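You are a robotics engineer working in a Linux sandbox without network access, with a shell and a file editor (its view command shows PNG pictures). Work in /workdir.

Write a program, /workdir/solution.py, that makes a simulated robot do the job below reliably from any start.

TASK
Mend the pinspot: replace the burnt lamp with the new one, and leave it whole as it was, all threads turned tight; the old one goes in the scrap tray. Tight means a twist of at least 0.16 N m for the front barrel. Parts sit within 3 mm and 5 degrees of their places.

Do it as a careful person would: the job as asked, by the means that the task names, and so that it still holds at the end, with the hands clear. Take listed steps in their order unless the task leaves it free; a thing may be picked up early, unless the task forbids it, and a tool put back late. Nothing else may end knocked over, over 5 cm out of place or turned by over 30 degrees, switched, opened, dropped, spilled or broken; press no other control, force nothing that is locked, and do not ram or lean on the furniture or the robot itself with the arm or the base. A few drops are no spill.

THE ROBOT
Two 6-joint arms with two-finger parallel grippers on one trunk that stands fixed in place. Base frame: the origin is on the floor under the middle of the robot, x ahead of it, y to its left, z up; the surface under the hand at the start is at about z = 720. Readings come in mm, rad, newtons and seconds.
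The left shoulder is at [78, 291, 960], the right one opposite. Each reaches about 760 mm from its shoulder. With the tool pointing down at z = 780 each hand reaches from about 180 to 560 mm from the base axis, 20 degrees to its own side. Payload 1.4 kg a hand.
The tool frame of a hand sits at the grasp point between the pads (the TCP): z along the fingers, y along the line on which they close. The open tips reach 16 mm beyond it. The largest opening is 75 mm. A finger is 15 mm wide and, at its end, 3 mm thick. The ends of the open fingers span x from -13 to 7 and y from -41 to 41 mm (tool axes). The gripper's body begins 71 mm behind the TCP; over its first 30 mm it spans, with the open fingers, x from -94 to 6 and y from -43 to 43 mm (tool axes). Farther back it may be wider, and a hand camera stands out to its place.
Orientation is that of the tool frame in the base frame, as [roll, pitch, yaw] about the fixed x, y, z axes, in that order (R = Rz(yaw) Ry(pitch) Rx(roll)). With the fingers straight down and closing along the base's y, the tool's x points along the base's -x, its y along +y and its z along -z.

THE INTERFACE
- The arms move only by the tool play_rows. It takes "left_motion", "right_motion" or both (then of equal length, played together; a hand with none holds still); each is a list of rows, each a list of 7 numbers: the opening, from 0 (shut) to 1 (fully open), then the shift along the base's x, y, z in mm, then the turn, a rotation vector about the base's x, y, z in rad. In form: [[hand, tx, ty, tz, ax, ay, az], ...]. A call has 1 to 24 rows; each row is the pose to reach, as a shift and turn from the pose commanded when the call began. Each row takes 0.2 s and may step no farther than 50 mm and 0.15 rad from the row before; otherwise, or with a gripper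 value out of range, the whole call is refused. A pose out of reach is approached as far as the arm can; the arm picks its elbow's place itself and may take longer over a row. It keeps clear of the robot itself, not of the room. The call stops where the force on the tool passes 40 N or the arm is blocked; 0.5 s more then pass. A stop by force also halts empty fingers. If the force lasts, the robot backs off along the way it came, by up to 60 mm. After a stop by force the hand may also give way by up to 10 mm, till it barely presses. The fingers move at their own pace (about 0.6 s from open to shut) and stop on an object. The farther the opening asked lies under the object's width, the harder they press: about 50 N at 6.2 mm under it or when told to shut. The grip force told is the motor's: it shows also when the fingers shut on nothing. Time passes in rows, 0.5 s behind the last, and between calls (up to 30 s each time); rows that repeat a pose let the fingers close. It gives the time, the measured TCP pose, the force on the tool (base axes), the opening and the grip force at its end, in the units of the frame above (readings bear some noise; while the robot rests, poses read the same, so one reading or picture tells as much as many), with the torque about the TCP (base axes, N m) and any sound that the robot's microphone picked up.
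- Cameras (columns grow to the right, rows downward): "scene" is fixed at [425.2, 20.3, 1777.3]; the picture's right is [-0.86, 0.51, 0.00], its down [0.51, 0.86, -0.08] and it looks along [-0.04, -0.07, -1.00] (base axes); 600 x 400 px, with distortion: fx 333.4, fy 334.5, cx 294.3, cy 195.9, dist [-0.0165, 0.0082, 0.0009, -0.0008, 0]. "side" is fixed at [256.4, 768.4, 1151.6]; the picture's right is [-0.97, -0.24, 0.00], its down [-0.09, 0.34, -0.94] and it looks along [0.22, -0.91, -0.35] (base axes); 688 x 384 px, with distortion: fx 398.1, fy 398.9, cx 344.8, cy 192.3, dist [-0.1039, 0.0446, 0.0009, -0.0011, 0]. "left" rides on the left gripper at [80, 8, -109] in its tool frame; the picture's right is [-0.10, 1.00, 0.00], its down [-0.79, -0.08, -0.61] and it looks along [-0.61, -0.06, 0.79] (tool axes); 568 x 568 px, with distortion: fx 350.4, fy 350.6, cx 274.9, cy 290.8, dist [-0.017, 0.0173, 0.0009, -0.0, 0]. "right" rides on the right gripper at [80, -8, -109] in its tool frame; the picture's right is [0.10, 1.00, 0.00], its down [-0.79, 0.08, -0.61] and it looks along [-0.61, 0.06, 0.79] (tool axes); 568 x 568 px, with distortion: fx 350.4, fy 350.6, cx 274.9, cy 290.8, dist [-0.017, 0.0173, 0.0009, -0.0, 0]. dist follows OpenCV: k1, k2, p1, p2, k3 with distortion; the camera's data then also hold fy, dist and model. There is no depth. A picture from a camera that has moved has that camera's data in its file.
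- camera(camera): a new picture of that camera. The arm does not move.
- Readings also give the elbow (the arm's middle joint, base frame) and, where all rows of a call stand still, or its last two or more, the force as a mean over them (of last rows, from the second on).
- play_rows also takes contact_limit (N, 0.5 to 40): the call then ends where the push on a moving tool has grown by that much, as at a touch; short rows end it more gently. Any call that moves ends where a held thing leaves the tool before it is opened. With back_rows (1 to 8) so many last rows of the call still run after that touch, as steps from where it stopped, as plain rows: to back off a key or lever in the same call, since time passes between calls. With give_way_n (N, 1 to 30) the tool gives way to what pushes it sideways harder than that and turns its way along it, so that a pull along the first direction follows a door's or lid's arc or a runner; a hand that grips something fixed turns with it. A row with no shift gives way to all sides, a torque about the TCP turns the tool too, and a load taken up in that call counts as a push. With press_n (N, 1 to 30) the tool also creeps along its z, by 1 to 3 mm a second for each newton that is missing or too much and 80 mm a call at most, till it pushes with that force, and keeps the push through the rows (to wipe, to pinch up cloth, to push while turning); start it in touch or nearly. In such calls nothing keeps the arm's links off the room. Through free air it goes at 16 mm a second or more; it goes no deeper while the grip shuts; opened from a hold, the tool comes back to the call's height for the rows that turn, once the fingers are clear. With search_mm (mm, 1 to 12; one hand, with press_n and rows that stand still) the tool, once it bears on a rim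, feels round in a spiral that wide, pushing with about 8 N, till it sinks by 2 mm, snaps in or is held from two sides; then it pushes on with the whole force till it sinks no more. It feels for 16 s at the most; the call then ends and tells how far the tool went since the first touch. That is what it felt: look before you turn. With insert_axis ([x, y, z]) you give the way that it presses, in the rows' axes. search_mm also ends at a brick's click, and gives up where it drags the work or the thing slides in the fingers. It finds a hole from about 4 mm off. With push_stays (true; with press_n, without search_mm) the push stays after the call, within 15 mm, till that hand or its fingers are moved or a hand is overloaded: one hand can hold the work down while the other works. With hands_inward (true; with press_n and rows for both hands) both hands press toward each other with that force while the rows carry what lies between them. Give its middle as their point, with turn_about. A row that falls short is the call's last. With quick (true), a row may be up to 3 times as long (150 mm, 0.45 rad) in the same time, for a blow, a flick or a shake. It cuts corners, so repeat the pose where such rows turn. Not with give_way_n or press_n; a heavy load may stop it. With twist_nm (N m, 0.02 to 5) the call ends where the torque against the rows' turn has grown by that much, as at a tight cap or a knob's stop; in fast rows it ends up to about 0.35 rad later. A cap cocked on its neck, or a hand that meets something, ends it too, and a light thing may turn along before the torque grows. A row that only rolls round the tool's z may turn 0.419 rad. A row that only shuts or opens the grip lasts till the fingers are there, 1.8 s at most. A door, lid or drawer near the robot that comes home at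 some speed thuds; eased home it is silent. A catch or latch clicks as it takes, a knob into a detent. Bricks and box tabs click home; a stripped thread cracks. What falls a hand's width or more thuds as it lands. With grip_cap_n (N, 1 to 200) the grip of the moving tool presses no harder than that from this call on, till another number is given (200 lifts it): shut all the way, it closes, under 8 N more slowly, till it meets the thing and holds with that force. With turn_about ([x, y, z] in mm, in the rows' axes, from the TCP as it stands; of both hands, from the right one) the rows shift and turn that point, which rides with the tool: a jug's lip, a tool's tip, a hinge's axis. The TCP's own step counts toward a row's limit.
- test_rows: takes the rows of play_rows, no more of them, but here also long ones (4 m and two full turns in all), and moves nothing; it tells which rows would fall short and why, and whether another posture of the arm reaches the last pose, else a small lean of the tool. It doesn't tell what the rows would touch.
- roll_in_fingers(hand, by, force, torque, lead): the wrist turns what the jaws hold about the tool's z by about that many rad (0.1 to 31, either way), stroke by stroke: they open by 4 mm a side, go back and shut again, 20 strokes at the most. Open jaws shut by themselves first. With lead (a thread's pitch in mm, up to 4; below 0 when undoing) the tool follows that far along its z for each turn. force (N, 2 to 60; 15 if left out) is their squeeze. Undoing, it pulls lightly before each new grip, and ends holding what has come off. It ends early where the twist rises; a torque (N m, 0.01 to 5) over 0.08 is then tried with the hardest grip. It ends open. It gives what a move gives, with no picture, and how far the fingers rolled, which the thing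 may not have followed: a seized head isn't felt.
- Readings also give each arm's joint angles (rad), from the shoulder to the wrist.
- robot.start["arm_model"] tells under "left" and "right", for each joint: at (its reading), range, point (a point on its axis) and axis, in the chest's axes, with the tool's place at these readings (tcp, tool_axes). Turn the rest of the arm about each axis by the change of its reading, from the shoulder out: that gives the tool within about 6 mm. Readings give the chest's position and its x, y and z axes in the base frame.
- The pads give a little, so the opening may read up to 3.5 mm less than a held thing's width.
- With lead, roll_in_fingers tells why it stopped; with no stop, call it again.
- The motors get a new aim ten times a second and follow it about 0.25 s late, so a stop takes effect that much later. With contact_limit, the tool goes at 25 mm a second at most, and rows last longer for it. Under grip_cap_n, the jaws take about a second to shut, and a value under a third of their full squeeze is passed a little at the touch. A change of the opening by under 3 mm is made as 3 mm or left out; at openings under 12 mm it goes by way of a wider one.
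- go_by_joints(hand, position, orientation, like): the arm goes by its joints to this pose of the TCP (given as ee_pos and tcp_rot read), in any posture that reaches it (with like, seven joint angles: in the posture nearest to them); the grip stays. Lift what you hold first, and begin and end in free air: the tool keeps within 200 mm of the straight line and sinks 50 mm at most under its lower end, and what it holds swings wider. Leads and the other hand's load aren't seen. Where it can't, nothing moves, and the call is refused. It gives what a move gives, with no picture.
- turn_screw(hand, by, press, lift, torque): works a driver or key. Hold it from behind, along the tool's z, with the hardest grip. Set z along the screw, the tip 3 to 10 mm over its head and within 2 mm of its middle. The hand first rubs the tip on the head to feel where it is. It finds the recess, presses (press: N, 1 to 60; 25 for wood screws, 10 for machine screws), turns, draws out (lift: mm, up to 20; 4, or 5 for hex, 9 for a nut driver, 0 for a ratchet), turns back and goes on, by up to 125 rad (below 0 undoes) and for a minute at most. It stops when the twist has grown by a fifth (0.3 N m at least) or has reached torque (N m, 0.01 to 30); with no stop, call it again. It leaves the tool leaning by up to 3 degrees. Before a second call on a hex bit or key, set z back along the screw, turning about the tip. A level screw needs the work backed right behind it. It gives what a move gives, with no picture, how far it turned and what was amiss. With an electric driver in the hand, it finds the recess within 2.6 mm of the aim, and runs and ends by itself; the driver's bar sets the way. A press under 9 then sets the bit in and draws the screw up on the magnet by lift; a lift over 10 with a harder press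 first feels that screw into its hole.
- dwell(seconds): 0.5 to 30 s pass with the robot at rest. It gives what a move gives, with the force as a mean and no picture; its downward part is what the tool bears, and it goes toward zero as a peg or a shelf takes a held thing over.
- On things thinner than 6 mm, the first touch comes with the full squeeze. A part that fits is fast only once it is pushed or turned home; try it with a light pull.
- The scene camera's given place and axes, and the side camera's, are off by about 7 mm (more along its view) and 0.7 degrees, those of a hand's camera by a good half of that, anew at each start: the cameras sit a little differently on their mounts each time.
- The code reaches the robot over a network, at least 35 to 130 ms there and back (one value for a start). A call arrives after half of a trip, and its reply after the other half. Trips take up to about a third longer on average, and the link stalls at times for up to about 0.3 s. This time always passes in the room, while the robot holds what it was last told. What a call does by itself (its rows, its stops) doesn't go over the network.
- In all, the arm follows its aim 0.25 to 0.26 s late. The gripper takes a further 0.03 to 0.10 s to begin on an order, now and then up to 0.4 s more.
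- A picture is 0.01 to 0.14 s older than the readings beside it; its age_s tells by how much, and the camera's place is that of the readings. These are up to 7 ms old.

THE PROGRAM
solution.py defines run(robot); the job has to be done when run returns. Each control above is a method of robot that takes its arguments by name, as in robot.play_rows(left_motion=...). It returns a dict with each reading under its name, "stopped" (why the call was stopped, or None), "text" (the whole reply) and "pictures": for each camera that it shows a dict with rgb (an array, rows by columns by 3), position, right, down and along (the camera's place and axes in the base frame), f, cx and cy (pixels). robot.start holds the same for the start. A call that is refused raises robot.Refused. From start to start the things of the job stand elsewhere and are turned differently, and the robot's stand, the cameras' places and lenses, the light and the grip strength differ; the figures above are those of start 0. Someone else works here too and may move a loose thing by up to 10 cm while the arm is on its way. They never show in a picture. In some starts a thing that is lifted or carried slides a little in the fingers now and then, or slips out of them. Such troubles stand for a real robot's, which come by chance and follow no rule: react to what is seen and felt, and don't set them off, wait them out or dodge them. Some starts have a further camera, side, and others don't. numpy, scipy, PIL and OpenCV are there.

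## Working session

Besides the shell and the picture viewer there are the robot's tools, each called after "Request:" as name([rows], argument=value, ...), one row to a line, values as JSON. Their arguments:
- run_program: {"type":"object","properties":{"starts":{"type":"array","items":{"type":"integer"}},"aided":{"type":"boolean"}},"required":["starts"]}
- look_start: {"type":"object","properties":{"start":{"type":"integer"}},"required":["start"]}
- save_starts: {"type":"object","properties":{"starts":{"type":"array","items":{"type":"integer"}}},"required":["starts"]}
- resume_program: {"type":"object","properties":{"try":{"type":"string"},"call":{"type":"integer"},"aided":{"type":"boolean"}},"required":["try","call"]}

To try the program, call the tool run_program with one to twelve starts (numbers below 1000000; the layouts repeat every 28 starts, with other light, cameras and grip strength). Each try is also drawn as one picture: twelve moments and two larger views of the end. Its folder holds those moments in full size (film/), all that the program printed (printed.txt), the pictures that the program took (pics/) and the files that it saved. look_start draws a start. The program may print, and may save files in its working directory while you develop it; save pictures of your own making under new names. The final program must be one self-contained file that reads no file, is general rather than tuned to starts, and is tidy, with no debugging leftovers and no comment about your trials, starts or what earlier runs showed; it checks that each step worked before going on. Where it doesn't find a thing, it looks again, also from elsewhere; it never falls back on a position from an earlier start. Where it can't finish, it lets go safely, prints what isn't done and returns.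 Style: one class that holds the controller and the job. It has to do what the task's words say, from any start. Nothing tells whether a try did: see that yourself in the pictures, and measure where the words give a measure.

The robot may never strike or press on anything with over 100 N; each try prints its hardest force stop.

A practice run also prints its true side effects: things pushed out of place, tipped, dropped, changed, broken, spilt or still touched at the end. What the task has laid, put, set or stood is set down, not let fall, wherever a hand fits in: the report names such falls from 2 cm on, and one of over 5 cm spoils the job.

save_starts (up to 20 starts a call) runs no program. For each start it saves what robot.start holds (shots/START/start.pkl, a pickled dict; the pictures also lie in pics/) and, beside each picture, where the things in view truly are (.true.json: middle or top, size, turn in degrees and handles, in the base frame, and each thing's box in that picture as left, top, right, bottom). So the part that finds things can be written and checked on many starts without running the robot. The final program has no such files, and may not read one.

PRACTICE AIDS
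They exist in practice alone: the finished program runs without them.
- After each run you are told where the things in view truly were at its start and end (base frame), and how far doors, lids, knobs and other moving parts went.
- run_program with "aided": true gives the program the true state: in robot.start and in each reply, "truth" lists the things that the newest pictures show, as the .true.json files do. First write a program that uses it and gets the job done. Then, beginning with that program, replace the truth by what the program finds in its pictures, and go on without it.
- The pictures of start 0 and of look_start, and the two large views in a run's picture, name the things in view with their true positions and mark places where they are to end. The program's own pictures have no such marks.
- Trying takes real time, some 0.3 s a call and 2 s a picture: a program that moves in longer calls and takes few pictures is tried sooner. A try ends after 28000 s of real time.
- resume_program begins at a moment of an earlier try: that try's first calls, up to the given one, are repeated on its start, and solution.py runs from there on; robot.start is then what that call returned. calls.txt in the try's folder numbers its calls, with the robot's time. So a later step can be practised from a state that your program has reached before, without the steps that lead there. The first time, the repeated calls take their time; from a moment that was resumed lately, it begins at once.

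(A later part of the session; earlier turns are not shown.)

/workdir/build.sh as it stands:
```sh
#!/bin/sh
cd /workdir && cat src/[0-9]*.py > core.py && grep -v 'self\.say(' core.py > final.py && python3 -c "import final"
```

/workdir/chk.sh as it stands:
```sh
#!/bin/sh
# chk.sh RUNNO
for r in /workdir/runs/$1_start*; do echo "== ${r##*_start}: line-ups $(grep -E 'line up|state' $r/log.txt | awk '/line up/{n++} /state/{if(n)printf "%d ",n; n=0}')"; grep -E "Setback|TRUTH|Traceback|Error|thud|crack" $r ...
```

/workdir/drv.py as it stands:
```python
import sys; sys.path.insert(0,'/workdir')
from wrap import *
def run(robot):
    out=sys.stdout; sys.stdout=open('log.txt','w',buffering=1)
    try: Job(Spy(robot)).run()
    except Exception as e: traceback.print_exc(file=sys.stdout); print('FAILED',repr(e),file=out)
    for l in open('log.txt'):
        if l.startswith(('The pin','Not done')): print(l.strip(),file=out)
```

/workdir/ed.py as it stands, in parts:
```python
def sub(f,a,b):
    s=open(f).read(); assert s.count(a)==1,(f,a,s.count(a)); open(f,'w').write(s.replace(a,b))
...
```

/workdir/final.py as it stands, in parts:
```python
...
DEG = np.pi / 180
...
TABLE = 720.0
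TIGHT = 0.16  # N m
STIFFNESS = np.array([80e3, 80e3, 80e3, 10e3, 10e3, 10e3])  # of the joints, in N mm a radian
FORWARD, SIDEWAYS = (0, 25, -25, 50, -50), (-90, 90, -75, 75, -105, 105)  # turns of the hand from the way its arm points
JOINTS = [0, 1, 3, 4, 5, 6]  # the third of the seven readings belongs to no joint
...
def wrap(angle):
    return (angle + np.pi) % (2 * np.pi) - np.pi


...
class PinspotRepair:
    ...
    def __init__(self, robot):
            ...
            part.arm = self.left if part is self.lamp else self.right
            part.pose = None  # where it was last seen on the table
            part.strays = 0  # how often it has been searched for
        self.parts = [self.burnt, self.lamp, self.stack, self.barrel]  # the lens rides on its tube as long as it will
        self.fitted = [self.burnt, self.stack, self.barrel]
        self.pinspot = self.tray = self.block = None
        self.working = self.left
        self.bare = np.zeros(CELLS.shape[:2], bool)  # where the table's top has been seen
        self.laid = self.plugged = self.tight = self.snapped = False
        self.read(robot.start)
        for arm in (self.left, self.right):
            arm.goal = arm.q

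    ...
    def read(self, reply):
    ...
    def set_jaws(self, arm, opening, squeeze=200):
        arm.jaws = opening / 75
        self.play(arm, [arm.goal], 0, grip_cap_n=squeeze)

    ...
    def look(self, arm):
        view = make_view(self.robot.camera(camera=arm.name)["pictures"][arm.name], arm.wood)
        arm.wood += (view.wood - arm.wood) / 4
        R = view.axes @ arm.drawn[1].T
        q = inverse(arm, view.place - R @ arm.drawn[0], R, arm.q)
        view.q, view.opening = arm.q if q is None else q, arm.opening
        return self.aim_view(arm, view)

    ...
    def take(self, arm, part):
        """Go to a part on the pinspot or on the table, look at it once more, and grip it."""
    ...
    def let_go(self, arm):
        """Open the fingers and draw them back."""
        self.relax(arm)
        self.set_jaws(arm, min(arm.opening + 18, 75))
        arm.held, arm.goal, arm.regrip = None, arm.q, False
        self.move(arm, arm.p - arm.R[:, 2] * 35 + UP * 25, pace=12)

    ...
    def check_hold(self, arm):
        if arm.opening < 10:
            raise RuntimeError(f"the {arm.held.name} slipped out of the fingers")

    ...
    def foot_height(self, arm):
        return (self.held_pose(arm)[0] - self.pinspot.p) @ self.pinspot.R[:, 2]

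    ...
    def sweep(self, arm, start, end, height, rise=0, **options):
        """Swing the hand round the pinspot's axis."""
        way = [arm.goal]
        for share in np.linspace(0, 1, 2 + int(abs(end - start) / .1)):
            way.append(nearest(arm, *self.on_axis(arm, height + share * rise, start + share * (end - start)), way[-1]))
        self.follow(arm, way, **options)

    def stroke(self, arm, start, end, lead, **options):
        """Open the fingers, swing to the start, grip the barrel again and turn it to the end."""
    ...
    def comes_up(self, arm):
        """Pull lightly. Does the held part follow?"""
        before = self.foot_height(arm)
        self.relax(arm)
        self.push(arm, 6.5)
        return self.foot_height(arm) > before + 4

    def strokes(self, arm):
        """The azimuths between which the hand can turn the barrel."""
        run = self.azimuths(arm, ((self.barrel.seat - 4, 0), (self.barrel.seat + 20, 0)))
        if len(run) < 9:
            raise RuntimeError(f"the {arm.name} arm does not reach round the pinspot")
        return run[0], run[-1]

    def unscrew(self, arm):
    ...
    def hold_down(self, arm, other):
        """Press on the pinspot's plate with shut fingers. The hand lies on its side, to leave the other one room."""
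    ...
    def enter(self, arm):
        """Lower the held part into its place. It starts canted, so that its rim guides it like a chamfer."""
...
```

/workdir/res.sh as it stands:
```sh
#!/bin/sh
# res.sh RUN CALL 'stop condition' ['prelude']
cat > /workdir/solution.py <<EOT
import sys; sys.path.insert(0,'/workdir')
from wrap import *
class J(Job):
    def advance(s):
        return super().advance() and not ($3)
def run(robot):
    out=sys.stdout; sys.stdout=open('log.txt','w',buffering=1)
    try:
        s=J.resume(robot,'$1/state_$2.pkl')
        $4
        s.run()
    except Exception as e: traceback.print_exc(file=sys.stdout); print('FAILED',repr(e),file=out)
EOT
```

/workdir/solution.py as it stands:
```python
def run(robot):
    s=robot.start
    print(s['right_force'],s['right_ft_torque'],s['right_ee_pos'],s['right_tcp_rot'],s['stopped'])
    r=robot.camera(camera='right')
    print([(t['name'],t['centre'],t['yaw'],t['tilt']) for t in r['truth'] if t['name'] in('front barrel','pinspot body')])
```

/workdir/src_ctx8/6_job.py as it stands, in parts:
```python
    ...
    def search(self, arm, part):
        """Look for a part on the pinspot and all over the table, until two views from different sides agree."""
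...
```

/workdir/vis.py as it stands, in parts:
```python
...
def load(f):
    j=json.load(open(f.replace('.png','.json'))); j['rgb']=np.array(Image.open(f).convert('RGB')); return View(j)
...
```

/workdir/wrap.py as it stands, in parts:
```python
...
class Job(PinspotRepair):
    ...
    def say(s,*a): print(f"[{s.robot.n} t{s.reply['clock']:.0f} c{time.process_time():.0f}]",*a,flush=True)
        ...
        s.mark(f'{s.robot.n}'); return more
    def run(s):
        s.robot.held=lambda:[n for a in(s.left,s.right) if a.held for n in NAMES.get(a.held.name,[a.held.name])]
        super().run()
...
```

```bash
cd /workdir && python3 - <<'E'
import re,glob,pickle,numpy as np
free=[]
for r in sorted(glob.glob('runs/056_*')+glob.glob('runs/060_*')):
    out=[]
    for l in open(r+'/log.txt'):
        m=re.search(r'stroke \[.*?\] \[(.*?)\] (\S+) (.*)',l)
        if m and 'restroke' not in l:
            z=float(m.group(1).split()[2])
            if m.group(3)=='None': free.append(z); out.append(f'({z:.0f})')
            else: out.append('STOP'+re.search(r'row (\d+)',l).group(1)+('!' if 'torque' not in l else ''))
        m=re.search(r'tighten (\S+) \[(.*?)\]',l)
        if m: out.append(f'{float(m.group(2).split()[2]):.0f}')
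    ys=[]
    for f in sorted(glob.glob(r+'/views/*.pkl')):
        d=pickle.load(open(f,'rb')); b=d['truth'].get('front barrel')
        if b and 'burnt lamp' in d['truth'] and 825<b['centre'][2]<834 and int(f[-7:-4])>250: ys.append(b['yaw'])
    tot=-np.sum((np.diff(ys)+300)%360-300)
    print(r[-7:],int(tot),' '.join(out))
print(np.percentile(free,[0,5,50,95,100]))
E
grep -n 'def stroke\b' -A70 src/5_robot.py src/6_job.py | cut -d- -f3- | cut -c1-170 | head -80
```

```text
start43 957 STOP4 -1 7 6 8 0 4 5 (4) (1) (1) (3) (5) (2) (4) (7) STOP20 10 18 20 22 20 23 54
start44 1079 (5) (6) (6) (5) (-1) (2) (3) (4) STOP9 11 28 29 27 29 32 33 STOP4 0 25 67
start45 1078 (3) (5) (8) (8) (7) (-1) (2) (6) (4) STOP11 1 25 28 28 33 27 31 STOP6 15 28 30 51
start46 980 (2) (6) (4) (1) (6) (5) (4) (2) (6) STOP16 27 34 27 29 36 33 54
start47 958 (8) (1) (0) (10) (1) (4) (4) (1) STOP11 5 25 28 29 30 26 28 STOP5 -4 21 30 55
start48 1072 (8) (3) (4) (2) (12) (6) (5) (7) (24) STOP4 29 30 25 31 29 51
start49 978 (5) (6) (8) (5) (5) (2) (8) (5) (13) STOP18 17 16 22 31 25 27 25 STOP5 0 28 20 56
start50 1068 STOP4 -4 0 1 -1 3 0 1 (7) (6) (6) (3) (10) (7) (5) (7) STOP7 13 26 29 29 35 31 32 STOP3 26 30 67
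start51 973 (1) (15) (6) (5) (7) (6) (4) (4) (5) STOP12 17 30 29 25 26 27 28 STOP4 16 16 8 15 17 27 32 STOP4 9 27 23 8 28 22 46 STOP5 19 32 68
start52 1080 (7) (3) (-2) (7) (6) (4) (5) (0) STOP9 21 32 34 36 32 37 25 STOP4 23 24 30 46 51
start53 1080 (2) (1) (5) (6) (4) (3) (7) (4) STOP20 31 22 24 31 24 33 27 STOP4 11 25 63
start54 951 (5) (6) (5) (3) (2) (7) (6) (4) STOP10 1 29 30 26 30 31 26 STOP4 -4 15 44 72
start55 987 (5) (8) (7) (6) (5) (7) (4) (5) (10) STOP17 35 44 52
start56 1088 (11) (8) (9) (7) (5) (2) (11) (13) (23) STOP3 35 57
start57 1073 (0) (-1) (3) (6) (2) (3) (4) (8) STOP10 8 20 8 12 18 23 26 STOP3 3 24 34 32 26 27 51
start58 1028 (2) (2) (4) (3) (5) (4) (3) (0) STOP4 26 31 46 57
start59 955 (3) (2) STOP3 -5 2 6 9 2 8 7 (6) (5) (4) (5) (4) (6) STOP9 19 29 33 27 30 33 40 STOP4 20 23 59
start60 1030 (3) (3) (2) (7) (4) (-3) (4) (4) STOP3 21 47 69
start61 1080 (4) (5) (0) (2) (5) (8) (5) (7) (6) STOP15 29 28 27 30 33 28 29 STOP4 42 63
start62 1011 (6) (7) (7) (5) (1) (9) (4) (9) STOP4 23 40 64
start63 1080 (2) (3) (6) (10) (0) (-1) (-2) (6) (-4) STOP17 20 26 33 33 35 30 45 STOP4 26 17 43 65
start64 1079 (-3) (2) (7) (2) (9) (1) (4) (-4) STOP10 11 25 30 32 36 27 34 STOP4 22 33 48 57
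start65 1030 (10) (6) (1) (3) (7) (4) (3) (3) STOP10 23 33 33 30 29 55
start66 1029 (3) (3) (4) (6) (3) (6) (3) (4) STOP11 16 27 27 64
[-4.  0.  5. 10. 24.]
src/6_job.py:347:    def stroke(self, arm, start, end, lead, **options):
        """Open the fingers, swing to the start, grip the barrel again and turn it to the end."""
        self.relax(arm)
        self.set_jaws(arm, 75)
        arm.held, arm.goal = None, arm.q
        self.sweep(arm, self.azimuth(arm), start, self.barrel.seat + 2)
        fit = self.fit_pinspot(self.look(arm), self.pinspot, 4)
        self.say('  restroke', fit and (fit.p - self.pinspot.p, round(fit.score, 2), fit.count))
        self.pinspot = fit or self.pinspot
        self.settle(arm, *self.on_axis(arm, self.barrel.seat + 2, start), 1.2, 1)
        self.close_on(arm, self.barrel, 2 * BARREL[2, 0])
        arm.held = self.barrel
        self.sweep(arm, start, end, self.foot_height(arm) + lead / 2, lead / 2, **options)

    def comes_up(self, arm):
        """Pull lightly. Does the held part follow?"""
        before = self.foot_height(arm)
        self.relax(arm)
        self.push(arm, 6.5)
        self.say('  pull', round(self.foot_height(arm) - before, 1), arm.force, arm.opening)
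        return self.foot_height(arm) > before + 4

    def strokes(self, arm):
        """The azimuths between which the hand can turn the barrel."""
        run = self.azimuths(arm, ((self.barrel.seat - 4, 0), (self.barrel.seat + 20, 0)))
        if len(run) < 9:
            raise RuntimeError(f"the {arm.name} arm does not reach round the pinspot")
        return run[0], run[-1]

    def unscrew(self, arm):
        start, end = self.strokes(arm)
        self.tight = False
        for turned in np.arange(end - start, 11 * np.pi, end - start):
            self.stroke(arm, start, end, 4)
            if turned > 4 * np.pi and self.comes_up(arm):
                return
        raise RuntimeError("the front barrel does not come off")

    def tighten(self, arm):
        """Twist the barrel on by degrees. Does it hold against three times the twist that counts as tight?"""
        self.set_jaws(arm, 0, 40)
        start, height = self.azimuth(arm), self.foot_height(arm)
        for step in range(7):
            self.sweep(arm, start - step * 1.2 * DEG, start - (step + 1) * 1.2 * DEG, height, hold=3)
            self.say('  tighten', round((start - self.azimuth(arm)) / DEG, 1), arm.torque * 100, arm.opening)
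            if arm.torque[2] > 3 * TIGHT:
                return True
        return False

    def screw_on(self, arm):
        self.take(arm, self.barrel)
        end, start = self.strokes(arm)
        for _ in np.arange(0, 11 * np.pi, start - end):
            self.stroke(arm, start, end, -6, twist_nm=.25)
            self.say('  stroke', arm.force, arm.torque * 100, arm.opening, self.reply['stopped'])
            if self.reply["stopped"] and self.tighten(arm):
                self.let_go(arm)
                self.tight = True
                return
        raise RuntimeError("the front barrel does not come tight")

    def hold_down(self, arm, other):
        """Press on the pinspot's plate with shut fingers. The hand lies on its side, to leave the other one room."""
        high, beside = self.heights(), other.p + hand_points(other.opening) @ other.R.T
        for tip, lean, turn in product(([-32, 34, 13], [-38, 42, 13]), (45, 38, 52, 32), (-60, -50, -70, -40, -80)):
            R = self.pinspot.R @ leaning(turn * DEG, lean * DEG) @ rotation(UP * np.pi / 2)
            p = self.pinspot.p + self.pinspot.R @ tip - R @ [-1.5, 0, 16]
            before = p - R[:, 2] * 60 + UP * 25
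            if posture(arm, p, R, margin=.1) is not None and self.room(arm, [(p + UP * 4, R)], high, 0, 3) > 0 \
                    and norm(beside[:, None] - p - hand_points(0) @ R.T).min() > 22 and self.route(arm, before, R, high):
                break
```

```bash
cd /workdir && cat ed.py && python3 - <<'E'
from ed import *
sub(G,'TIGHT = 0.16  # N m\n','TIGHT = 0.16  # N m\nTHREAD = 6 * np.pi  # how far the barrel turns on its thread\n')
sub(J,'''    def stroke(self, arm, start, end, lead, **options):
        """Open the fingers, swing to the start, grip the barrel again and turn it to the end."""''','''    def grip_again(self, arm, start):
        """Open the fingers, swing back to the start of a stroke and grip the barrel again."""''')
sub(J,'''        arm.held = self.barrel
        self.sweep(arm, start, end, self.foot_height(arm) + lead / 2, lead / 2, **options)
''','''        arm.held = self.barrel
''')
s=open(J).read()
a=s.index('    def unscrew('); b=s.index('    def hold_down(')
s=s[:a]+'''    def unscrew(self, arm):
        start, end = self.strokes(arm)
        for turned in np.arange(end - start, 2 * THREAD, end - start):
            self.grip_again(arm, start)
            self.sweep(arm, start, end, self.foot_height(arm) + 2, 2)
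            if turned > THREAD - 2 * np.pi and self.comes_up(arm):
                return
        raise RuntimeError("the front barrel does not come off")

    def tighten(self, arm, end):
        """Twist the barrel on by degrees, up to this azimuth. The joints' friction shows in the torque,
        so it has to hold against three times the twist that counts as tight."""
        self.set_jaws(arm, 0, 40)
        azimuth, height = self.azimuth(arm), self.foot_height(arm) - 2
        while azimuth > end:
            step = (1.5 if arm.torque[2] > TIGHT else 4) * DEG
            self.sweep(arm, azimuth, azimuth - step, height, hold=3)
            self.check_hold(arm)
            azimuth, self.wound = azimuth - step, self.wound + step
            self.say('  tighten', round(self.wound / DEG), arm.torque * 100, arm.opening)
            if arm.torque[2] > 3 * TIGHT:
                return True
        return False

    def screw_on(self, arm):
        """Turn the barrel home: swiftly while its thread runs free, by degrees near the end and where it binds."""
        self.take(arm, self.barrel)
        end, start = self.strokes(arm)
        for _ in np.arange(0, 2 * THREAD, start - end):
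            self.grip_again(arm, start)
            swift = min(start - end, THREAD - 40 * DEG - self.wound)
            if swift > 0:
                self.sweep(arm, start, start - swift, self.foot_height(arm) - 3, -3, twist_nm=.25)
                self.wound += start - self.azimuth(arm)
                self.say('  stroke', arm.force, arm.torque * 100, arm.opening, self.reply['stopped'])
            if (swift < start - end or self.reply["stopped"]) and self.tighten(arm, end):
                self.let_go(arm)
                self.tight = True
                return
        raise RuntimeError("the front barrel does not come tight")

'''+s[b:]
open(J,'w').write(s)
sub(J,'''        self.snapped = False
        self.enter(arm)''','''        self.snapped, self.wound = False, 0.0
        self.enter(arm)''')
sub(Rb,'''        self.laid = self.plugged = self.tight = self.snapped = False
''','''        self.laid = self.plugged = self.tight = self.snapped = False
        self.wound = 0.0  # how far the barrel has been turned since it was put back
''')
E
./build.sh; grep -n 'self.stroke(\|self.tight\b' final.py
python3 - <<'E'
s=open('/workdir/wrap.py').read()
s=s.replace('''    def run(s):
''','''    def screw_on(s,arm):
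        s.look(arm); b=s.robot.truth['front barrel']; s.say('BEFORE',b['centre'],b['yaw'],s.robot.truth['pinspot body']['yaw'])
        super().screw_on(arm)
        s.look(arm); b=s.robot.truth['front barrel']; s.say('AFTER',b['centre'],b['yaw'],s.robot.truth['pinspot body']['yaw'])
    def run(s):
''',1)
open('/workdir/wrap.py','w').write(s)
E
./res.sh 062_start78 369 False
```

```text
def sub(f,a,b):
    s=open(f).read(); assert s.count(a)==1,(f,a,s.count(a)); open(f,'w').write(s.replace(a,b))
def between(f,a,b,new):
    s=open(f).read(); assert s.count(a)==1,(f,a,s.count(a)); i=s.index(a); j=s.index(b,i) if b else len(s); open(f,'w').write(s[:i]+new+s[j:])
G,V,M,Rb,J='src/1_geometry.py','src/2_vision.py','src/3_models.py','src/5_robot.py','src/6_job.py'
622:        self.laid = self.plugged = self.tight = self.snapped = False
1366:                self.tight = True
1611:        elif not self.tight:
1668:                 "screwing the front barrel on tight": self.tight}
```

Request:
resume_program(try="runs/062_start78", call=369, aided=true)

```text
start 78: the program ran to its end; ended at 972 s after 116 calls; force stops 0; side effects: none; picture: runs/067_start78/film.png
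truly, at the start (base frame, mm): amber filter lens middle [455.0, 30.0, 848.0], turned -90.0 degrees; new lamp middle [303.0, 311.0, 734.0], turned -118.0 degrees; front barrel middle [455.0, 30.0, 826.0], turned -90.0 degrees; scrap tray top [517.0, -248.0, 724.0], turned -85.0 degrees; lamp block middle [404.0, 207.0, 729.0], turned -101.0 degrees; pinspot body middle [455.0, 30.0, 758.0], turned -90.0 degrees; scrap tray middle [517.0, -248.0, 736.0], turned -85.0 degrees
truly, at the end (base frame, mm): amber filter lens middle [455.0, 29.0, 848.0], turned -89.0 degrees; front barrel middle [455.0, 30.0, 826.0], turned -88.0 degrees; burnt lamp middle [520.0, -260.0, 738.0], turned -23.0 degrees; scrap tray top [517.0, -248.0, 724.0], turned -85.0 degrees; lamp block middle [404.0, 207.0, 729.0], turned -101.0 degrees; scrap tray middle [517.0, -248.0, 736.0], turned -85.0 degrees
```

```bash
cd /workdir && grep -v restroke runs/067_start78/log.txt | cut -c1-140
```

```text
[370 t751 c1] BEFORE [455.0, 30.0, 832.0] -88.0 -90.0
[377 t763 c1]   at grip [ 0.1 -0.5 -2.1]
[386 t780 c1]   stroke [-0.2 -1.6  1.4] [-34.  34.   0.] 54.0 None
[395 t799 c2]   stroke [-1.7 -3.3  0.3] [ 2. -1. 10.] 54.9 None
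[404 t819 c2]   stroke [-0.9 -1.5  2.8] [-23.  18.   4.] 55.5 None
[413 t839 c2]   stroke [7.  6.2 3.1] [-26.  32.   9.] 54.6 None
[422 t857 c3]   stroke [-0.9 -2.9  2.1] [15. -4.  3.] 54.0 None
[431 t876 c3]   stroke [-1.5 -2.6  0.3] [-14.   5.  10.] 55.5 None
[440 t895 c3]   stroke [ 0.2 -0.8  2.5] [-16.  18.  10.] 55.2 None
[449 t915 c3]   stroke [ 0.2 -0.2  3. ] [-29.  27.   1.] 54.0 None
[457 t929 c4]   stroke [1.3 0.4 2.9] [-13.  10.   3.] 55.2 None
[459 t931 c4]   tighten 1044 [ 12. -25.   3.] 55.2
[460 t933 c4]   tighten 1048 [ 11. -36.  -1.] 55.2
[461 t934 c4]   tighten 1052 [ 13. -43.   4.] 55.2
[462 t936 c4]   tighten 1056 [  3. -24.   6.] 55.2
[463 t937 c4]   tighten 1060 [ 4. -5.  7.] 54.9
[464 t939 c4]   tighten 1064 [  1. -10.  13.] 54.9
[465 t940 c4]   tighten 1068 [-2.  6. 14.] 54.9
[466 t942 c4]   tighten 1072 [ 4.  1. 19.] 54.9
[467 t943 c4]   tighten 1073 [ 0.  1. 17.] 54.9
[468 t945 c4]   tighten 1075 [-4. 13. 22.] 54.9
[469 t946 c4]   tighten 1076 [-1. -1. 22.] 54.9
[470 t948 c4]   tighten 1078 [ 0. -1. 27.] 54.9
[471 t949 c4]   tighten 1079 [-1.  0. 23.] 54.9
[472 t950 c4]   tighten 1081 [ 1.  0. 26.] 54.9
[473 t952 c4]   tighten 1082 [-5.  0. 26.] 54.9
[474 t953 c4]   tighten 1084 [-5.  5. 27.] 54.9
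[475 t954 c4]   tighten 1085 [-4.  2. 30.] 54.9
[476 t956 c4]   tighten 1087 [-2. -1. 29.] 54.9
[477 t957 c4]   tighten 1088 [-4. 17. 27.] 54.9
[478 t959 c4]   tighten 1090 [-6. -2.  6.] 54.3
[479 t960 c4]   tighten 1094 [ 4.  8. 37.] 53.7
[480 t962 c4]   tighten 1095 [ 2.  2. 54.] 53.7
[484 t967 c4] AFTER [455.0, 30.0, 826.0] -88.0 -90.0
[484 t967 c4] state ['new lamp', 'tube with the lens', 'front barrel'] held [None, None] scrapped True tight True
[485 t972 c4] state ['new lamp', 'tube with the lens', 'front barrel'] held [None, None] scrapped True tight True
The pinspot is mended.
```

```bash
cd /workdir && cp drv.py solution.py
```

```text
(no output)
```

Request:
run_program(starts=[79,80,81,82,83,84,85,86,87,88,89,90], aided=true)

```text
start 79: the program ran to its end; ended at 948 s after 461 calls; force stops 0; side effects: none; picture: runs/068_start79/film.png
truly, at the start (base frame, mm): amber filter lens middle [505.0, 30.0, 848.0], turned -90.0 degrees; new lamp middle [363.0, 112.0, 734.0], turned 174.0 degrees; front barrel middle [505.0, 30.0, 826.0], turned -90.0 degrees; scrap tray top [459.0, -229.0, 724.0], turned -129.0 degrees; scrap tray middle [459.0, -229.0, 736.0], turned -129.0 degrees; pinspot body middle [505.0, 30.0, 758.0], turned -90.0 degrees; lamp block middle [478.0, 349.0, 729.0], turned -78.0 degrees
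truly, at the end (base frame, mm): amber filter lens middle [505.0, 29.0, 848.0], turned -102.0 degrees; new lamp middle [504.0, 29.0, 804.0], turned 175.0 degrees; front barrel middle [504.0, 29.0, 826.0], turned -131.0 degrees; burnt lamp middle [463.0, -215.0, 738.0], turned 173.0 degrees; scrap tray top [461.0, -227.0, 724.0], turned -129.0 degrees; lamp block middle [478.0, 349.0, 729.0], turned -78.0 degrees; scrap tray middle [461.0, -227.0, 736.0], turned -129.0 degrees
The pinspot is mended.

start 80: the program ran to its end; ended at 1032 s after 509 calls; force stops 0; side effects: none; picture: runs/068_start80/film.png
truly, at the start (base frame, mm): amber filter lens middle [405.0, 80.0, 848.0], turned -90.0 degrees; new lamp middle [411.0, 362.0, 733.0], turned -139.0 degrees; front barrel middle [405.0, 80.0, 826.0], turned -90.0 degrees; scrap tray top [453.0, -183.0, 724.0], turned -83.0 degrees; lamp block middle [387.0, 281.0, 729.0], turned -83.0 degrees; pinspot body middle [405.0, 80.0, 758.0], turned -90.0 degrees; scrap tray middle [453.0, -183.0, 736.0], turned -83.0 degrees; pinspot leaflet middle [617.0, 201.0, 853.0], turned -85.0 degrees
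truly, at the end (base frame, mm): lens tube middle [461.0, -349.0, 747.0], turned -43.0 degrees; amber filter lens middle [461.0, -350.0, 778.0], turned -41.0 degrees; new lamp middle [411.0, 362.0, 733.0], turned -139.0 degrees; front barrel middle [314.0, -95.0, 766.0], turned 85.0 degrees; burnt lamp middle [385.0, 44.0, 805.0], turned -48.0 degrees; scrap tray top [453.0, -183.0, 724.0], turned -83.0 degrees; lamp block middle [387.0, 281.0, 729.0], turned -83.0 degrees; scrap tray middle [453.0, -183.0, 736.0], turned -83.0 degrees; pinspot body middle [385.0, 44.0, 758.0], turned -54.0 degrees; pinspot leaflet middle [617.0, 201.0, 853.0], turned -85.0 degrees
Not done: taking the burnt lamp out, scrapping it, plugging the new lamp in, putting tube and lens back, screwing the front barrel on tight.

start 81: the program ran to its end; ended at 892 s after 431 calls; force stops 0; side effects: none; picture: runs/068_start81/film.png
truly, at the start (base frame, mm): amber filter lens middle [405.0, 130.0, 848.0], turned -90.0 degrees; new lamp middle [508.0, 222.0, 733.0], turned 129.0 degrees; front barrel middle [405.0, 130.0, 826.0], turned -90.0 degrees; scrap tray top [307.0, -166.0, 724.0], turned -77.0 degrees; pinspot body middle [405.0, 130.0, 758.0], turned -90.0 degrees; scrap tray middle [307.0, -166.0, 736.0], turned -77.0 degrees; lamp block middle [412.0, 415.0, 729.0], turned -87.0 degrees
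truly, at the end (base frame, mm): lens tube middle [404.0, 130.0, 817.0], turned -86.0 degrees; amber filter lens middle [404.0, 130.0, 848.0], turned -89.0 degrees; new lamp middle [405.0, 130.0, 804.0], turned 159.0 degrees; front barrel middle [405.0, 130.0, 826.0], turned -141.0 degrees; burnt lamp middle [292.0, -169.0, 738.0], turned -128.0 degrees; scrap tray top [307.0, -166.0, 724.0], turned -77.0 degrees; lamp block middle [412.0, 415.0, 729.0], turned -87.0 degrees; scrap tray middle [307.0, -166.0, 736.0], turned -77.0 degrees; pinspot body middle [405.0, 130.0, 758.0], turned -90.0 degrees
The pinspot is mended.

start 82: the program ran to its end; ended at 935 s after 461 calls; force stops 0; side effects: none; picture: runs/068_start82/film.png
truly, at the start (base frame, mm): amber filter lens middle [455.0, 30.0, 848.0], turned -90.0 degrees; new lamp middle [409.0, 187.0, 734.0], turned -151.0 degrees; front barrel middle [455.0, 30.0, 826.0], turned -90.0 degrees; scrap tray top [437.0, -250.0, 724.0], turned -93.0 degrees; pinspot body middle [455.0, 30.0, 758.0], turned -90.0 degrees; scrap tray middle [437.0, -250.0, 736.0], turned -93.0 degrees; lamp block middle [626.0, 285.0, 729.0], turned -118.0 degrees
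truly, at the end (base frame, mm): lens tube middle [455.0, 30.0, 817.0], turned -86.0 degrees; amber filter lens middle [456.0, 30.0, 848.0], turned -85.0 degrees; new lamp middle [455.0, 30.0, 804.0], turned 107.0 degrees; front barrel middle [455.0, 30.0, 826.0], turned -86.0 degrees; burnt lamp middle [441.0, -241.0, 738.0], turned 164.0 degrees; scrap tray top [441.0, -250.0, 724.0], turned -91.0 degrees; scrap tray middle [441.0, -250.0, 736.0], turned -91.0 degrees
The pinspot is mended.

start 83: the program ran to its end; ended at 955 s after 462 calls; force stops 0; side effects: none; picture: runs/068_start83/film.png
truly, at the start (base frame, mm): amber filter lens middle [505.0, 30.0, 848.0], turned -90.0 degrees; new lamp middle [397.0, 363.0, 733.0], turned -167.0 degrees; front barrel middle [505.0, 30.0, 826.0], turned -90.0 degrees; scrap tray top [644.0, -264.0, 724.0], turned -94.0 degrees; pinspot body middle [505.0, 30.0, 758.0], turned -90.0 degrees; lamp block middle [439.0, 334.0, 729.0], turned -76.0 degrees
truly, at the end (base frame, mm): lens tube middle [505.0, 31.0, 817.0], turned -88.0 degrees; amber filter lens middle [505.0, 31.0, 848.0], turned -89.0 degrees; new lamp middle [505.0, 30.0, 804.0], turned 157.0 degrees; front barrel middle [505.0, 30.0, 826.0], turned -138.0 degrees; burnt lamp middle [648.0, -266.0, 747.0], turned -148.0 degrees; scrap tray top [644.0, -264.0, 724.0], turned -94.0 degrees; lamp block middle [442.0, 332.0, 729.0], turned -74.0 degrees
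The pinspot is mended.

start 84: the program ran to its end; ended at 908 s after 456 calls; force stops 0; side effects: none; picture: runs/068_start84/film.png
truly, at the start (base frame, mm): amber filter lens middle [405.0, 30.0, 848.0], turned -90.0 degrees; new lamp middle [422.0, 278.0, 734.0], turned -62.0 degrees; front barrel middle [405.0, 30.0, 826.0], turned -90.0 degrees; scrap tray top [408.0, -300.0, 724.0], turned -52.0 degrees; pinspot body middle [405.0, 30.0, 758.0], turned -90.0 degrees; scrap tray middle [408.0, -300.0, 736.0], turned -52.0 degrees; lamp block middle [326.0, 314.0, 729.0], turned -77.0 degrees
truly, at the end (base frame, mm): lens tube middle [404.0, 30.0, 817.0], turned -91.0 degrees; amber filter lens middle [404.0, 30.0, 848.0], turned -87.0 degrees; new lamp middle [405.0, 30.0, 804.0], turned 153.0 degrees; front barrel middle [405.0, 30.0, 826.0], turned -78.0 degrees; burnt lamp middle [405.0, -303.0, 738.0], turned -148.0 degrees; scrap tray top [408.0, -300.0, 724.0], turned -52.0 degrees; lamp block middle [326.0, 314.0, 729.0], turned -77.0 degrees; scrap tray middle [408.0, -300.0, 736.0], turned -52.0 degrees
The pinspot is mended.

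start 85: the program ran to its end; ended at 993 s after 506 calls; force stops 0; side effects: none; picture: runs/068_start85/film.png
truly, at the start (base frame, mm): amber filter lens middle [455.0, -20.0, 848.0], turned -90.0 degrees; new lamp middle [438.0, 264.0, 733.0], turned 97.0 degrees; front barrel middle [455.0, -20.0, 826.0], turned -90.0 degrees; scrap tray top [390.0, -321.0, 724.0], turned -61.0 degrees; lamp block middle [398.0, 225.0, 729.0], turned -118.0 degrees; pinspot body middle [455.0, -20.0, 758.0], turned -90.0 degrees; scrap tray middle [390.0, -321.0, 736.0], turned -61.0 degrees; pinspot leaflet middle [679.0, -52.0, 853.0], turned -94.0 degrees
truly, at the end (base frame, mm): amber filter lens middle [454.0, -20.0, 848.0], turned -91.0 degrees; new lamp middle [455.0, -20.0, 804.0], turned 135.0 degrees; front barrel middle [455.0, -20.0, 826.0], turned -66.0 degrees; burnt lamp middle [385.0, -326.0, 738.0], turned -94.0 degrees; scrap tray top [390.0, -321.0, 724.0], turned -61.0 degrees; scrap tray middle [390.0, -321.0, 736.0], turned -61.0 degrees; lamp block middle [393.0, 221.0, 729.0], turned -119.0 degrees
The pinspot is mended.

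start 86: the program ran to its end; ended at 1096 s after 547 calls; force stops 0; side effects: none; picture: runs/068_start86/film.png
truly, at the start (base frame, mm): amber filter lens middle [455.0, -20.0, 848.0], turned -90.0 degrees; new lamp middle [523.0, 154.0, 734.0], turned 116.0 degrees; front barrel middle [455.0, -20.0, 826.0], turned -90.0 degrees; scrap tray top [459.0, -298.0, 724.0], turned -62.0 degrees; lamp block middle [383.0, 156.0, 729.0], turned -62.0 degrees; pinspot body middle [455.0, -20.0, 758.0], turned -90.0 degrees; scrap tray middle [459.0, -298.0, 736.0], turned -62.0 degrees
truly, at the end (base frame, mm): lens tube middle [454.0, -20.0, 817.0], turned -96.0 degrees; amber filter lens middle [454.0, -20.0, 848.0], turned -97.0 degrees; new lamp middle [455.0, -20.0, 804.0], turned 133.0 degrees; front barrel middle [455.0, -20.0, 826.0], turned -70.0 degrees; burnt lamp middle [460.0, -303.0, 738.0], turned -48.0 degrees; scrap tray top [464.0, -298.0, 724.0], turned -63.0 degrees; scrap tray middle [464.0, -298.0, 736.0], turned -63.0 degrees; lamp block middle [383.0, 156.0, 729.0], turned -62.0 degrees
The pinspot is mended.

start 87: the program ran to its end; ended at 938 s after 474 calls; force stops 0; side effects: none; picture: runs/068_start87/film.png
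truly, at the start (base frame, mm): amber filter lens middle [455.0, -20.0, 848.0], turned -90.0 degrees; new lamp middle [574.0, 183.0, 733.0], turned -162.0 degrees; front barrel middle [455.0, -20.0, 826.0], turned -90.0 degrees; scrap tray top [347.0, -197.0, 724.0], turned -93.0 degrees; scrap tray middle [347.0, -197.0, 736.0], turned -93.0 degrees; lamp block middle [490.0, 154.0, 729.0], turned -90.0 degrees; pinspot body middle [455.0, -20.0, 758.0], turned -90.0 degrees
truly, at the end (base frame, mm): lens tube middle [456.0, -21.0, 817.0], turned -91.0 degrees; amber filter lens middle [455.0, -20.0, 848.0], turned -90.0 degrees; new lamp middle [455.0, -20.0, 804.0], turned 143.0 degrees; front barrel middle [455.0, -20.0, 826.0], turned -71.0 degrees; burnt lamp middle [347.0, -208.0, 738.0], turned -31.0 degrees; scrap tray top [347.0, -197.0, 724.0], turned -93.0 degrees; scrap tray middle [347.0, -197.0, 736.0], turned -93.0 degrees; lamp block middle [490.0, 154.0, 729.0], turned -90.0 degrees
The pinspot is mended.

start 88: the program ran to its end; ended at 936 s after 465 calls; force stops 0; side effects: none; picture: runs/068_start88/film.png
truly, at the start (base frame, mm): amber filter lens middle [355.0, 30.0, 848.0], turned -90.0 degrees; new lamp middle [411.0, 350.0, 734.0], turned 86.0 degrees; front barrel middle [355.0, 30.0, 826.0], turned -90.0 degrees; scrap tray top [283.0, -200.0, 724.0], turned -95.0 degrees; pinspot body middle [355.0, 30.0, 758.0], turned -90.0 degrees; lamp block middle [280.0, 180.0, 729.0], turned -79.0 degrees; scrap tray middle [283.0, -200.0, 736.0], turned -95.0 degrees; pinspot leaflet middle [577.0, 121.0, 853.0], turned -90.0 degrees
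truly, at the end (base frame, mm): amber filter lens middle [355.0, 29.0, 848.0], turned -93.0 degrees; new lamp middle [355.0, 30.0, 804.0], turned 166.0 degrees; front barrel middle [355.0, 30.0, 826.0], turned -68.0 degrees; burnt lamp middle [288.0, -217.0, 737.0], turned -27.0 degrees; scrap tray top [283.0, -200.0, 724.0], turned -95.0 degrees; scrap tray middle [283.0, -200.0, 736.0], turned -95.0 degrees; lamp block middle [280.0, 180.0, 729.0], turned -79.0 degrees; pinspot body middle [355.0, 30.0, 758.0], turned -90.0 degrees
The pinspot is mended.

start 89: the program ran to its end; ended at 1203 s after 606 calls; force stops 0; side effects: none; picture: runs/068_start89/film.png
truly, at the start (base frame, mm): amber filter lens middle [505.0, 30.0, 848.0], turned -90.0 degrees; new lamp middle [447.0, 225.0, 733.0], turned 120.0 degrees; front barrel middle [505.0, 30.0, 826.0], turned -90.0 degrees; scrap tray top [445.0, -190.0, 724.0], turned -113.0 degrees; scrap tray middle [445.0, -190.0, 736.0], turned -113.0 degrees; pinspot body middle [505.0, 30.0, 758.0], turned -90.0 degrees; lamp block middle [516.0, 350.0, 729.0], turned -121.0 degrees
truly, at the end (base frame, mm): lens tube middle [511.0, 22.0, 817.0], turned -51.0 degrees; amber filter lens middle [511.0, 21.0, 848.0], turned -49.0 degrees; new lamp middle [510.0, 22.0, 804.0], turned -170.0 degrees; front barrel middle [510.0, 22.0, 826.0], turned -3.0 degrees; burnt lamp middle [447.0, -177.0, 738.0], turned 161.0 degrees; scrap tray top [446.0, -190.0, 724.0], turned -113.0 degrees; lamp block middle [516.0, 350.0, 729.0], turned -121.0 degrees; scrap tray middle [446.0, -190.0, 736.0], turned -113.0 degrees
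The pinspot is mended.

start 90: the program ran to its end; ended at 1027 s after 508 calls; force stops 0; side effects: none; picture: runs/068_start90/film.png
truly, at the start (base frame, mm): amber filter lens middle [505.0, -70.0, 848.0], turned -90.0 degrees; new lamp middle [396.0, 46.0, 734.0], turned -113.0 degrees; front barrel middle [505.0, -70.0, 826.0], turned -90.0 degrees; scrap tray top [452.0, -355.0, 724.0], turned -91.0 degrees; scrap tray middle [452.0, -355.0, 736.0], turned -91.0 degrees; pinspot body middle [505.0, -70.0, 758.0], turned -90.0 degrees; lamp block middle [477.0, 256.0, 729.0], turned -90.0 degrees
truly, at the end (base frame, mm): lens tube middle [505.0, -69.0, 817.0], turned -91.0 degrees; amber filter lens middle [505.0, -69.0, 848.0], turned -92.0 degrees; new lamp middle [505.0, -70.0, 804.0], turned 114.0 degrees; front barrel middle [505.0, -70.0, 826.0], turned -85.0 degrees; burnt lamp middle [453.0, -354.0, 738.0], turned -173.0 degrees; scrap tray top [452.0, -355.0, 724.0], turned -91.0 degrees; scrap tray middle [452.0, -355.0, 736.0], turned -91.0 degrees; lamp block middle [477.0, 256.0, 729.0], turned -90.0 degrees
The pinspot is mended.
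```

```bash
cd /workdir && cat > tq.py <<'E'
import re,glob,sys
for r in sorted(glob.glob(f'/workdir/runs/{sys.argv[1]}_*')):
    out=[]
    for l in open(r+'/log.txt'):
        m=re.search(r' stroke \[.*?\] \[(.*?)\] (\S+) (.*)',l)
        if m and m.group(3)!='None': out.append('STOP'+('!' if 'torque' not in l else ''))
        m=re.search(r'tighten (\S+) \[(.*?)\]',l)
        if m: out.append(f'{float(m.group(2).split()[2]):.0f}'); w=m.group(1)
        m=re.search(r'(BEFORE|AFTER) (.*)',l)
        if m: out.append(m.group(2))
    print(r[-7:],'wound',w,' '.join(out))
E
python3 tq.py 068; ./chk.sh 068
```

```text
start79 wound 1090 [504.0, 29.0, 832.0] -130.0 -91.0 8 8 5 6 9 12 14 16 25 21 24 25 18 33 35 29 30 43 59 [504.0, 29.0, 826.0] -131.0 -91.0
start80 wound 1090 
start81 wound 1073 [405.0, 130.0, 832.0] -140.0 -90.0 5 8 15 27 17 19 22 24 13 34 30 21 17 69 [405.0, 130.0, 826.0] -141.0 -90.0
start82 wound 1094 [455.0, 30.0, 832.0] -86.0 -90.0 0 1 0 3 3 8 12 23 21 3 17 22 23 24 25 24 24 32 27 27 51 [455.0, 30.0, 826.0] -86.0 -90.0
start83 wound 1084 [506.0, 32.0, 836.0] -137.0 -90.0 4 10 4 7 16 15 22 17 27 28 24 30 32 32 31 30 37 56 [505.0, 30.0, 826.0] -138.0 -90.0
start84 wound 1087 [405.0, 30.0, 832.0] -78.0 -90.0 8 9 8 5 9 16 20 21 25 22 24 28 27 34 30 32 30 29 41 66 [405.0, 30.0, 826.0] -78.0 -90.0
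start85 wound 1101 [455.0, -20.0, 832.0] -66.0 -90.0 STOP 1 11 7 7 5 -1 5 8 6 8 7 6 2 5 6 8 2 5 6 8 8 8 2 -1 1 2 5 5 9 12 1 9 2 6 6 7 13 18 27 24 26 27 27 25 27 26 35 18 19 19 40 57 [455.0, -20.0, 826.0] -66.0 -90.0
start86 wound 1103 [455.0, -20.0, 832.0] -69.0 -90.0 6 6 7 3 6 6 0 7 12 16 17 20 16 18 24 33 29 29 32 28 38 60 [455.0, -20.0, 826.0] -70.0 -90.0
start87 wound 1102 [455.0, -20.0, 832.0] -70.0 -90.0 9 6 6 5 3 5 10 17 19 17 18 20 24 23 27 25 29 30 26 27 34 47 44 35 18 13 53 [455.0, -20.0, 826.0] -71.0 -90.0
start88 wound 1085 [355.0, 30.0, 832.0] -66.0 -90.0 3 7 7 7 11 14 19 23 23 21 26 23 27 32 30 30 30 46 67 [355.0, 30.0, 826.0] -68.0 -90.0
start89 wound 1363 [507.0, 30.0, 836.0] -43.0 -90.0 STOP -6 5 10 12 2 2 15 8 3 8 4 6 6 4 6 8 4 12 10 5 5 8 8 9 6 2 6 7 STOP 7 15 7 5 2 7 13 9 8 7 6 6 7 7 7 7 7 4 10 5 8 8 7 3 4 2 6 6 4 8 7 11 4 3 8 14 6 5 3 5 9 7 5 5 8 3 6 5 7 12 5 4 9 6 2 4 1 7 9 10 7 3 5 7 5 4 8 4 6 9 7 8 8 6 4 1 11 8 5 7 6 5 7 6 -1 1 2 7 16 20 18 19 20 18 25 25 28 25 28 36 28 31 29 38 42 52 [510.0, 22.0, 826.0] -3.0 -49.0
start90 wound 1110 [505.0, -68.0, 836.0] -77.0 -90.0 2 8 8 5 4 5 4 6 10 15 16 19 22 22 32 21 30 28 29 28 30 43 11 35 50 [505.0, -70.0, 826.0] -85.0 -90.0
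== 79: line-ups 3 2 2 
== 80: line-ups 
      1 Setback: the right arm was stopped in row 8 (right hand): the held thing left the tool; the commanded pose is now the measured one.
      1 Setback: the front barrel slipped out of the fingers.
      1       186 TRUTH amber filter lens [400.0, 78.0, 848.0] -> [385.0, 50.0, 850.0] tilt 2
      1       186 TRUTH pinspot body [399.0, 78.0, 758.0] -> [383.0, 47.0, 760.0] tilt 2
      1 Setback: the fingers did not close on the front barrel.
      8 Setback: the left hand does not bear on the pinspot's plate.
== 81: line-ups 3 2 2 
== 82: line-ups 2 2 2 
      1       312 TRUTH front barrel [340.0, -106.0, 766.0] -> [388.0, -136.0, 766.0] tilt 0
== 83: line-ups 3 2 2 
== 84: line-ups 3 2 2 
== 85: line-ups 3 2 2 
      1 Setback: the fingers did not close on the new lamp.
== 86: line-ups 3 2 2 
      1 Setback: the tube with the lens no longer sits well in the fingers.
      2 Setback: the front barrel no longer sits well in the fingers.
== 87: line-ups 3 2 2 
== 88: line-ups 2 2 2 
== 89: line-ups 3 2 2 
      1       312 TRUTH front barrel [379.0, -39.0, 766.0] -> [370.0, 19.0, 766.0] tilt 0
      1       374 TRUTH lens tube [506.0, 30.0, 817.0] -> [516.0, 28.0, 820.0] tilt 2
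      1       374 TRUTH amber filter lens [506.0, 30.0, 848.0] -> [516.0, 29.0, 850.0] tilt 2
      1       374 TRUTH new lamp [505.0, 30.0, 804.0] -> [515.0, 27.0, 806.0] tilt 2
      1       374 TRUTH pinspot body [505.0, 30.0, 758.0] -> [515.0, 26.0, 760.0] tilt 2
      1       445 TRUTH lens tube [515.0, 25.0, 817.0] -> [539.0, 22.0, 821.0] tilt 3
== 90: line-ups 3 2 2 
      1 Setback: the tube with the lens no longer sits well in the fingers.
```

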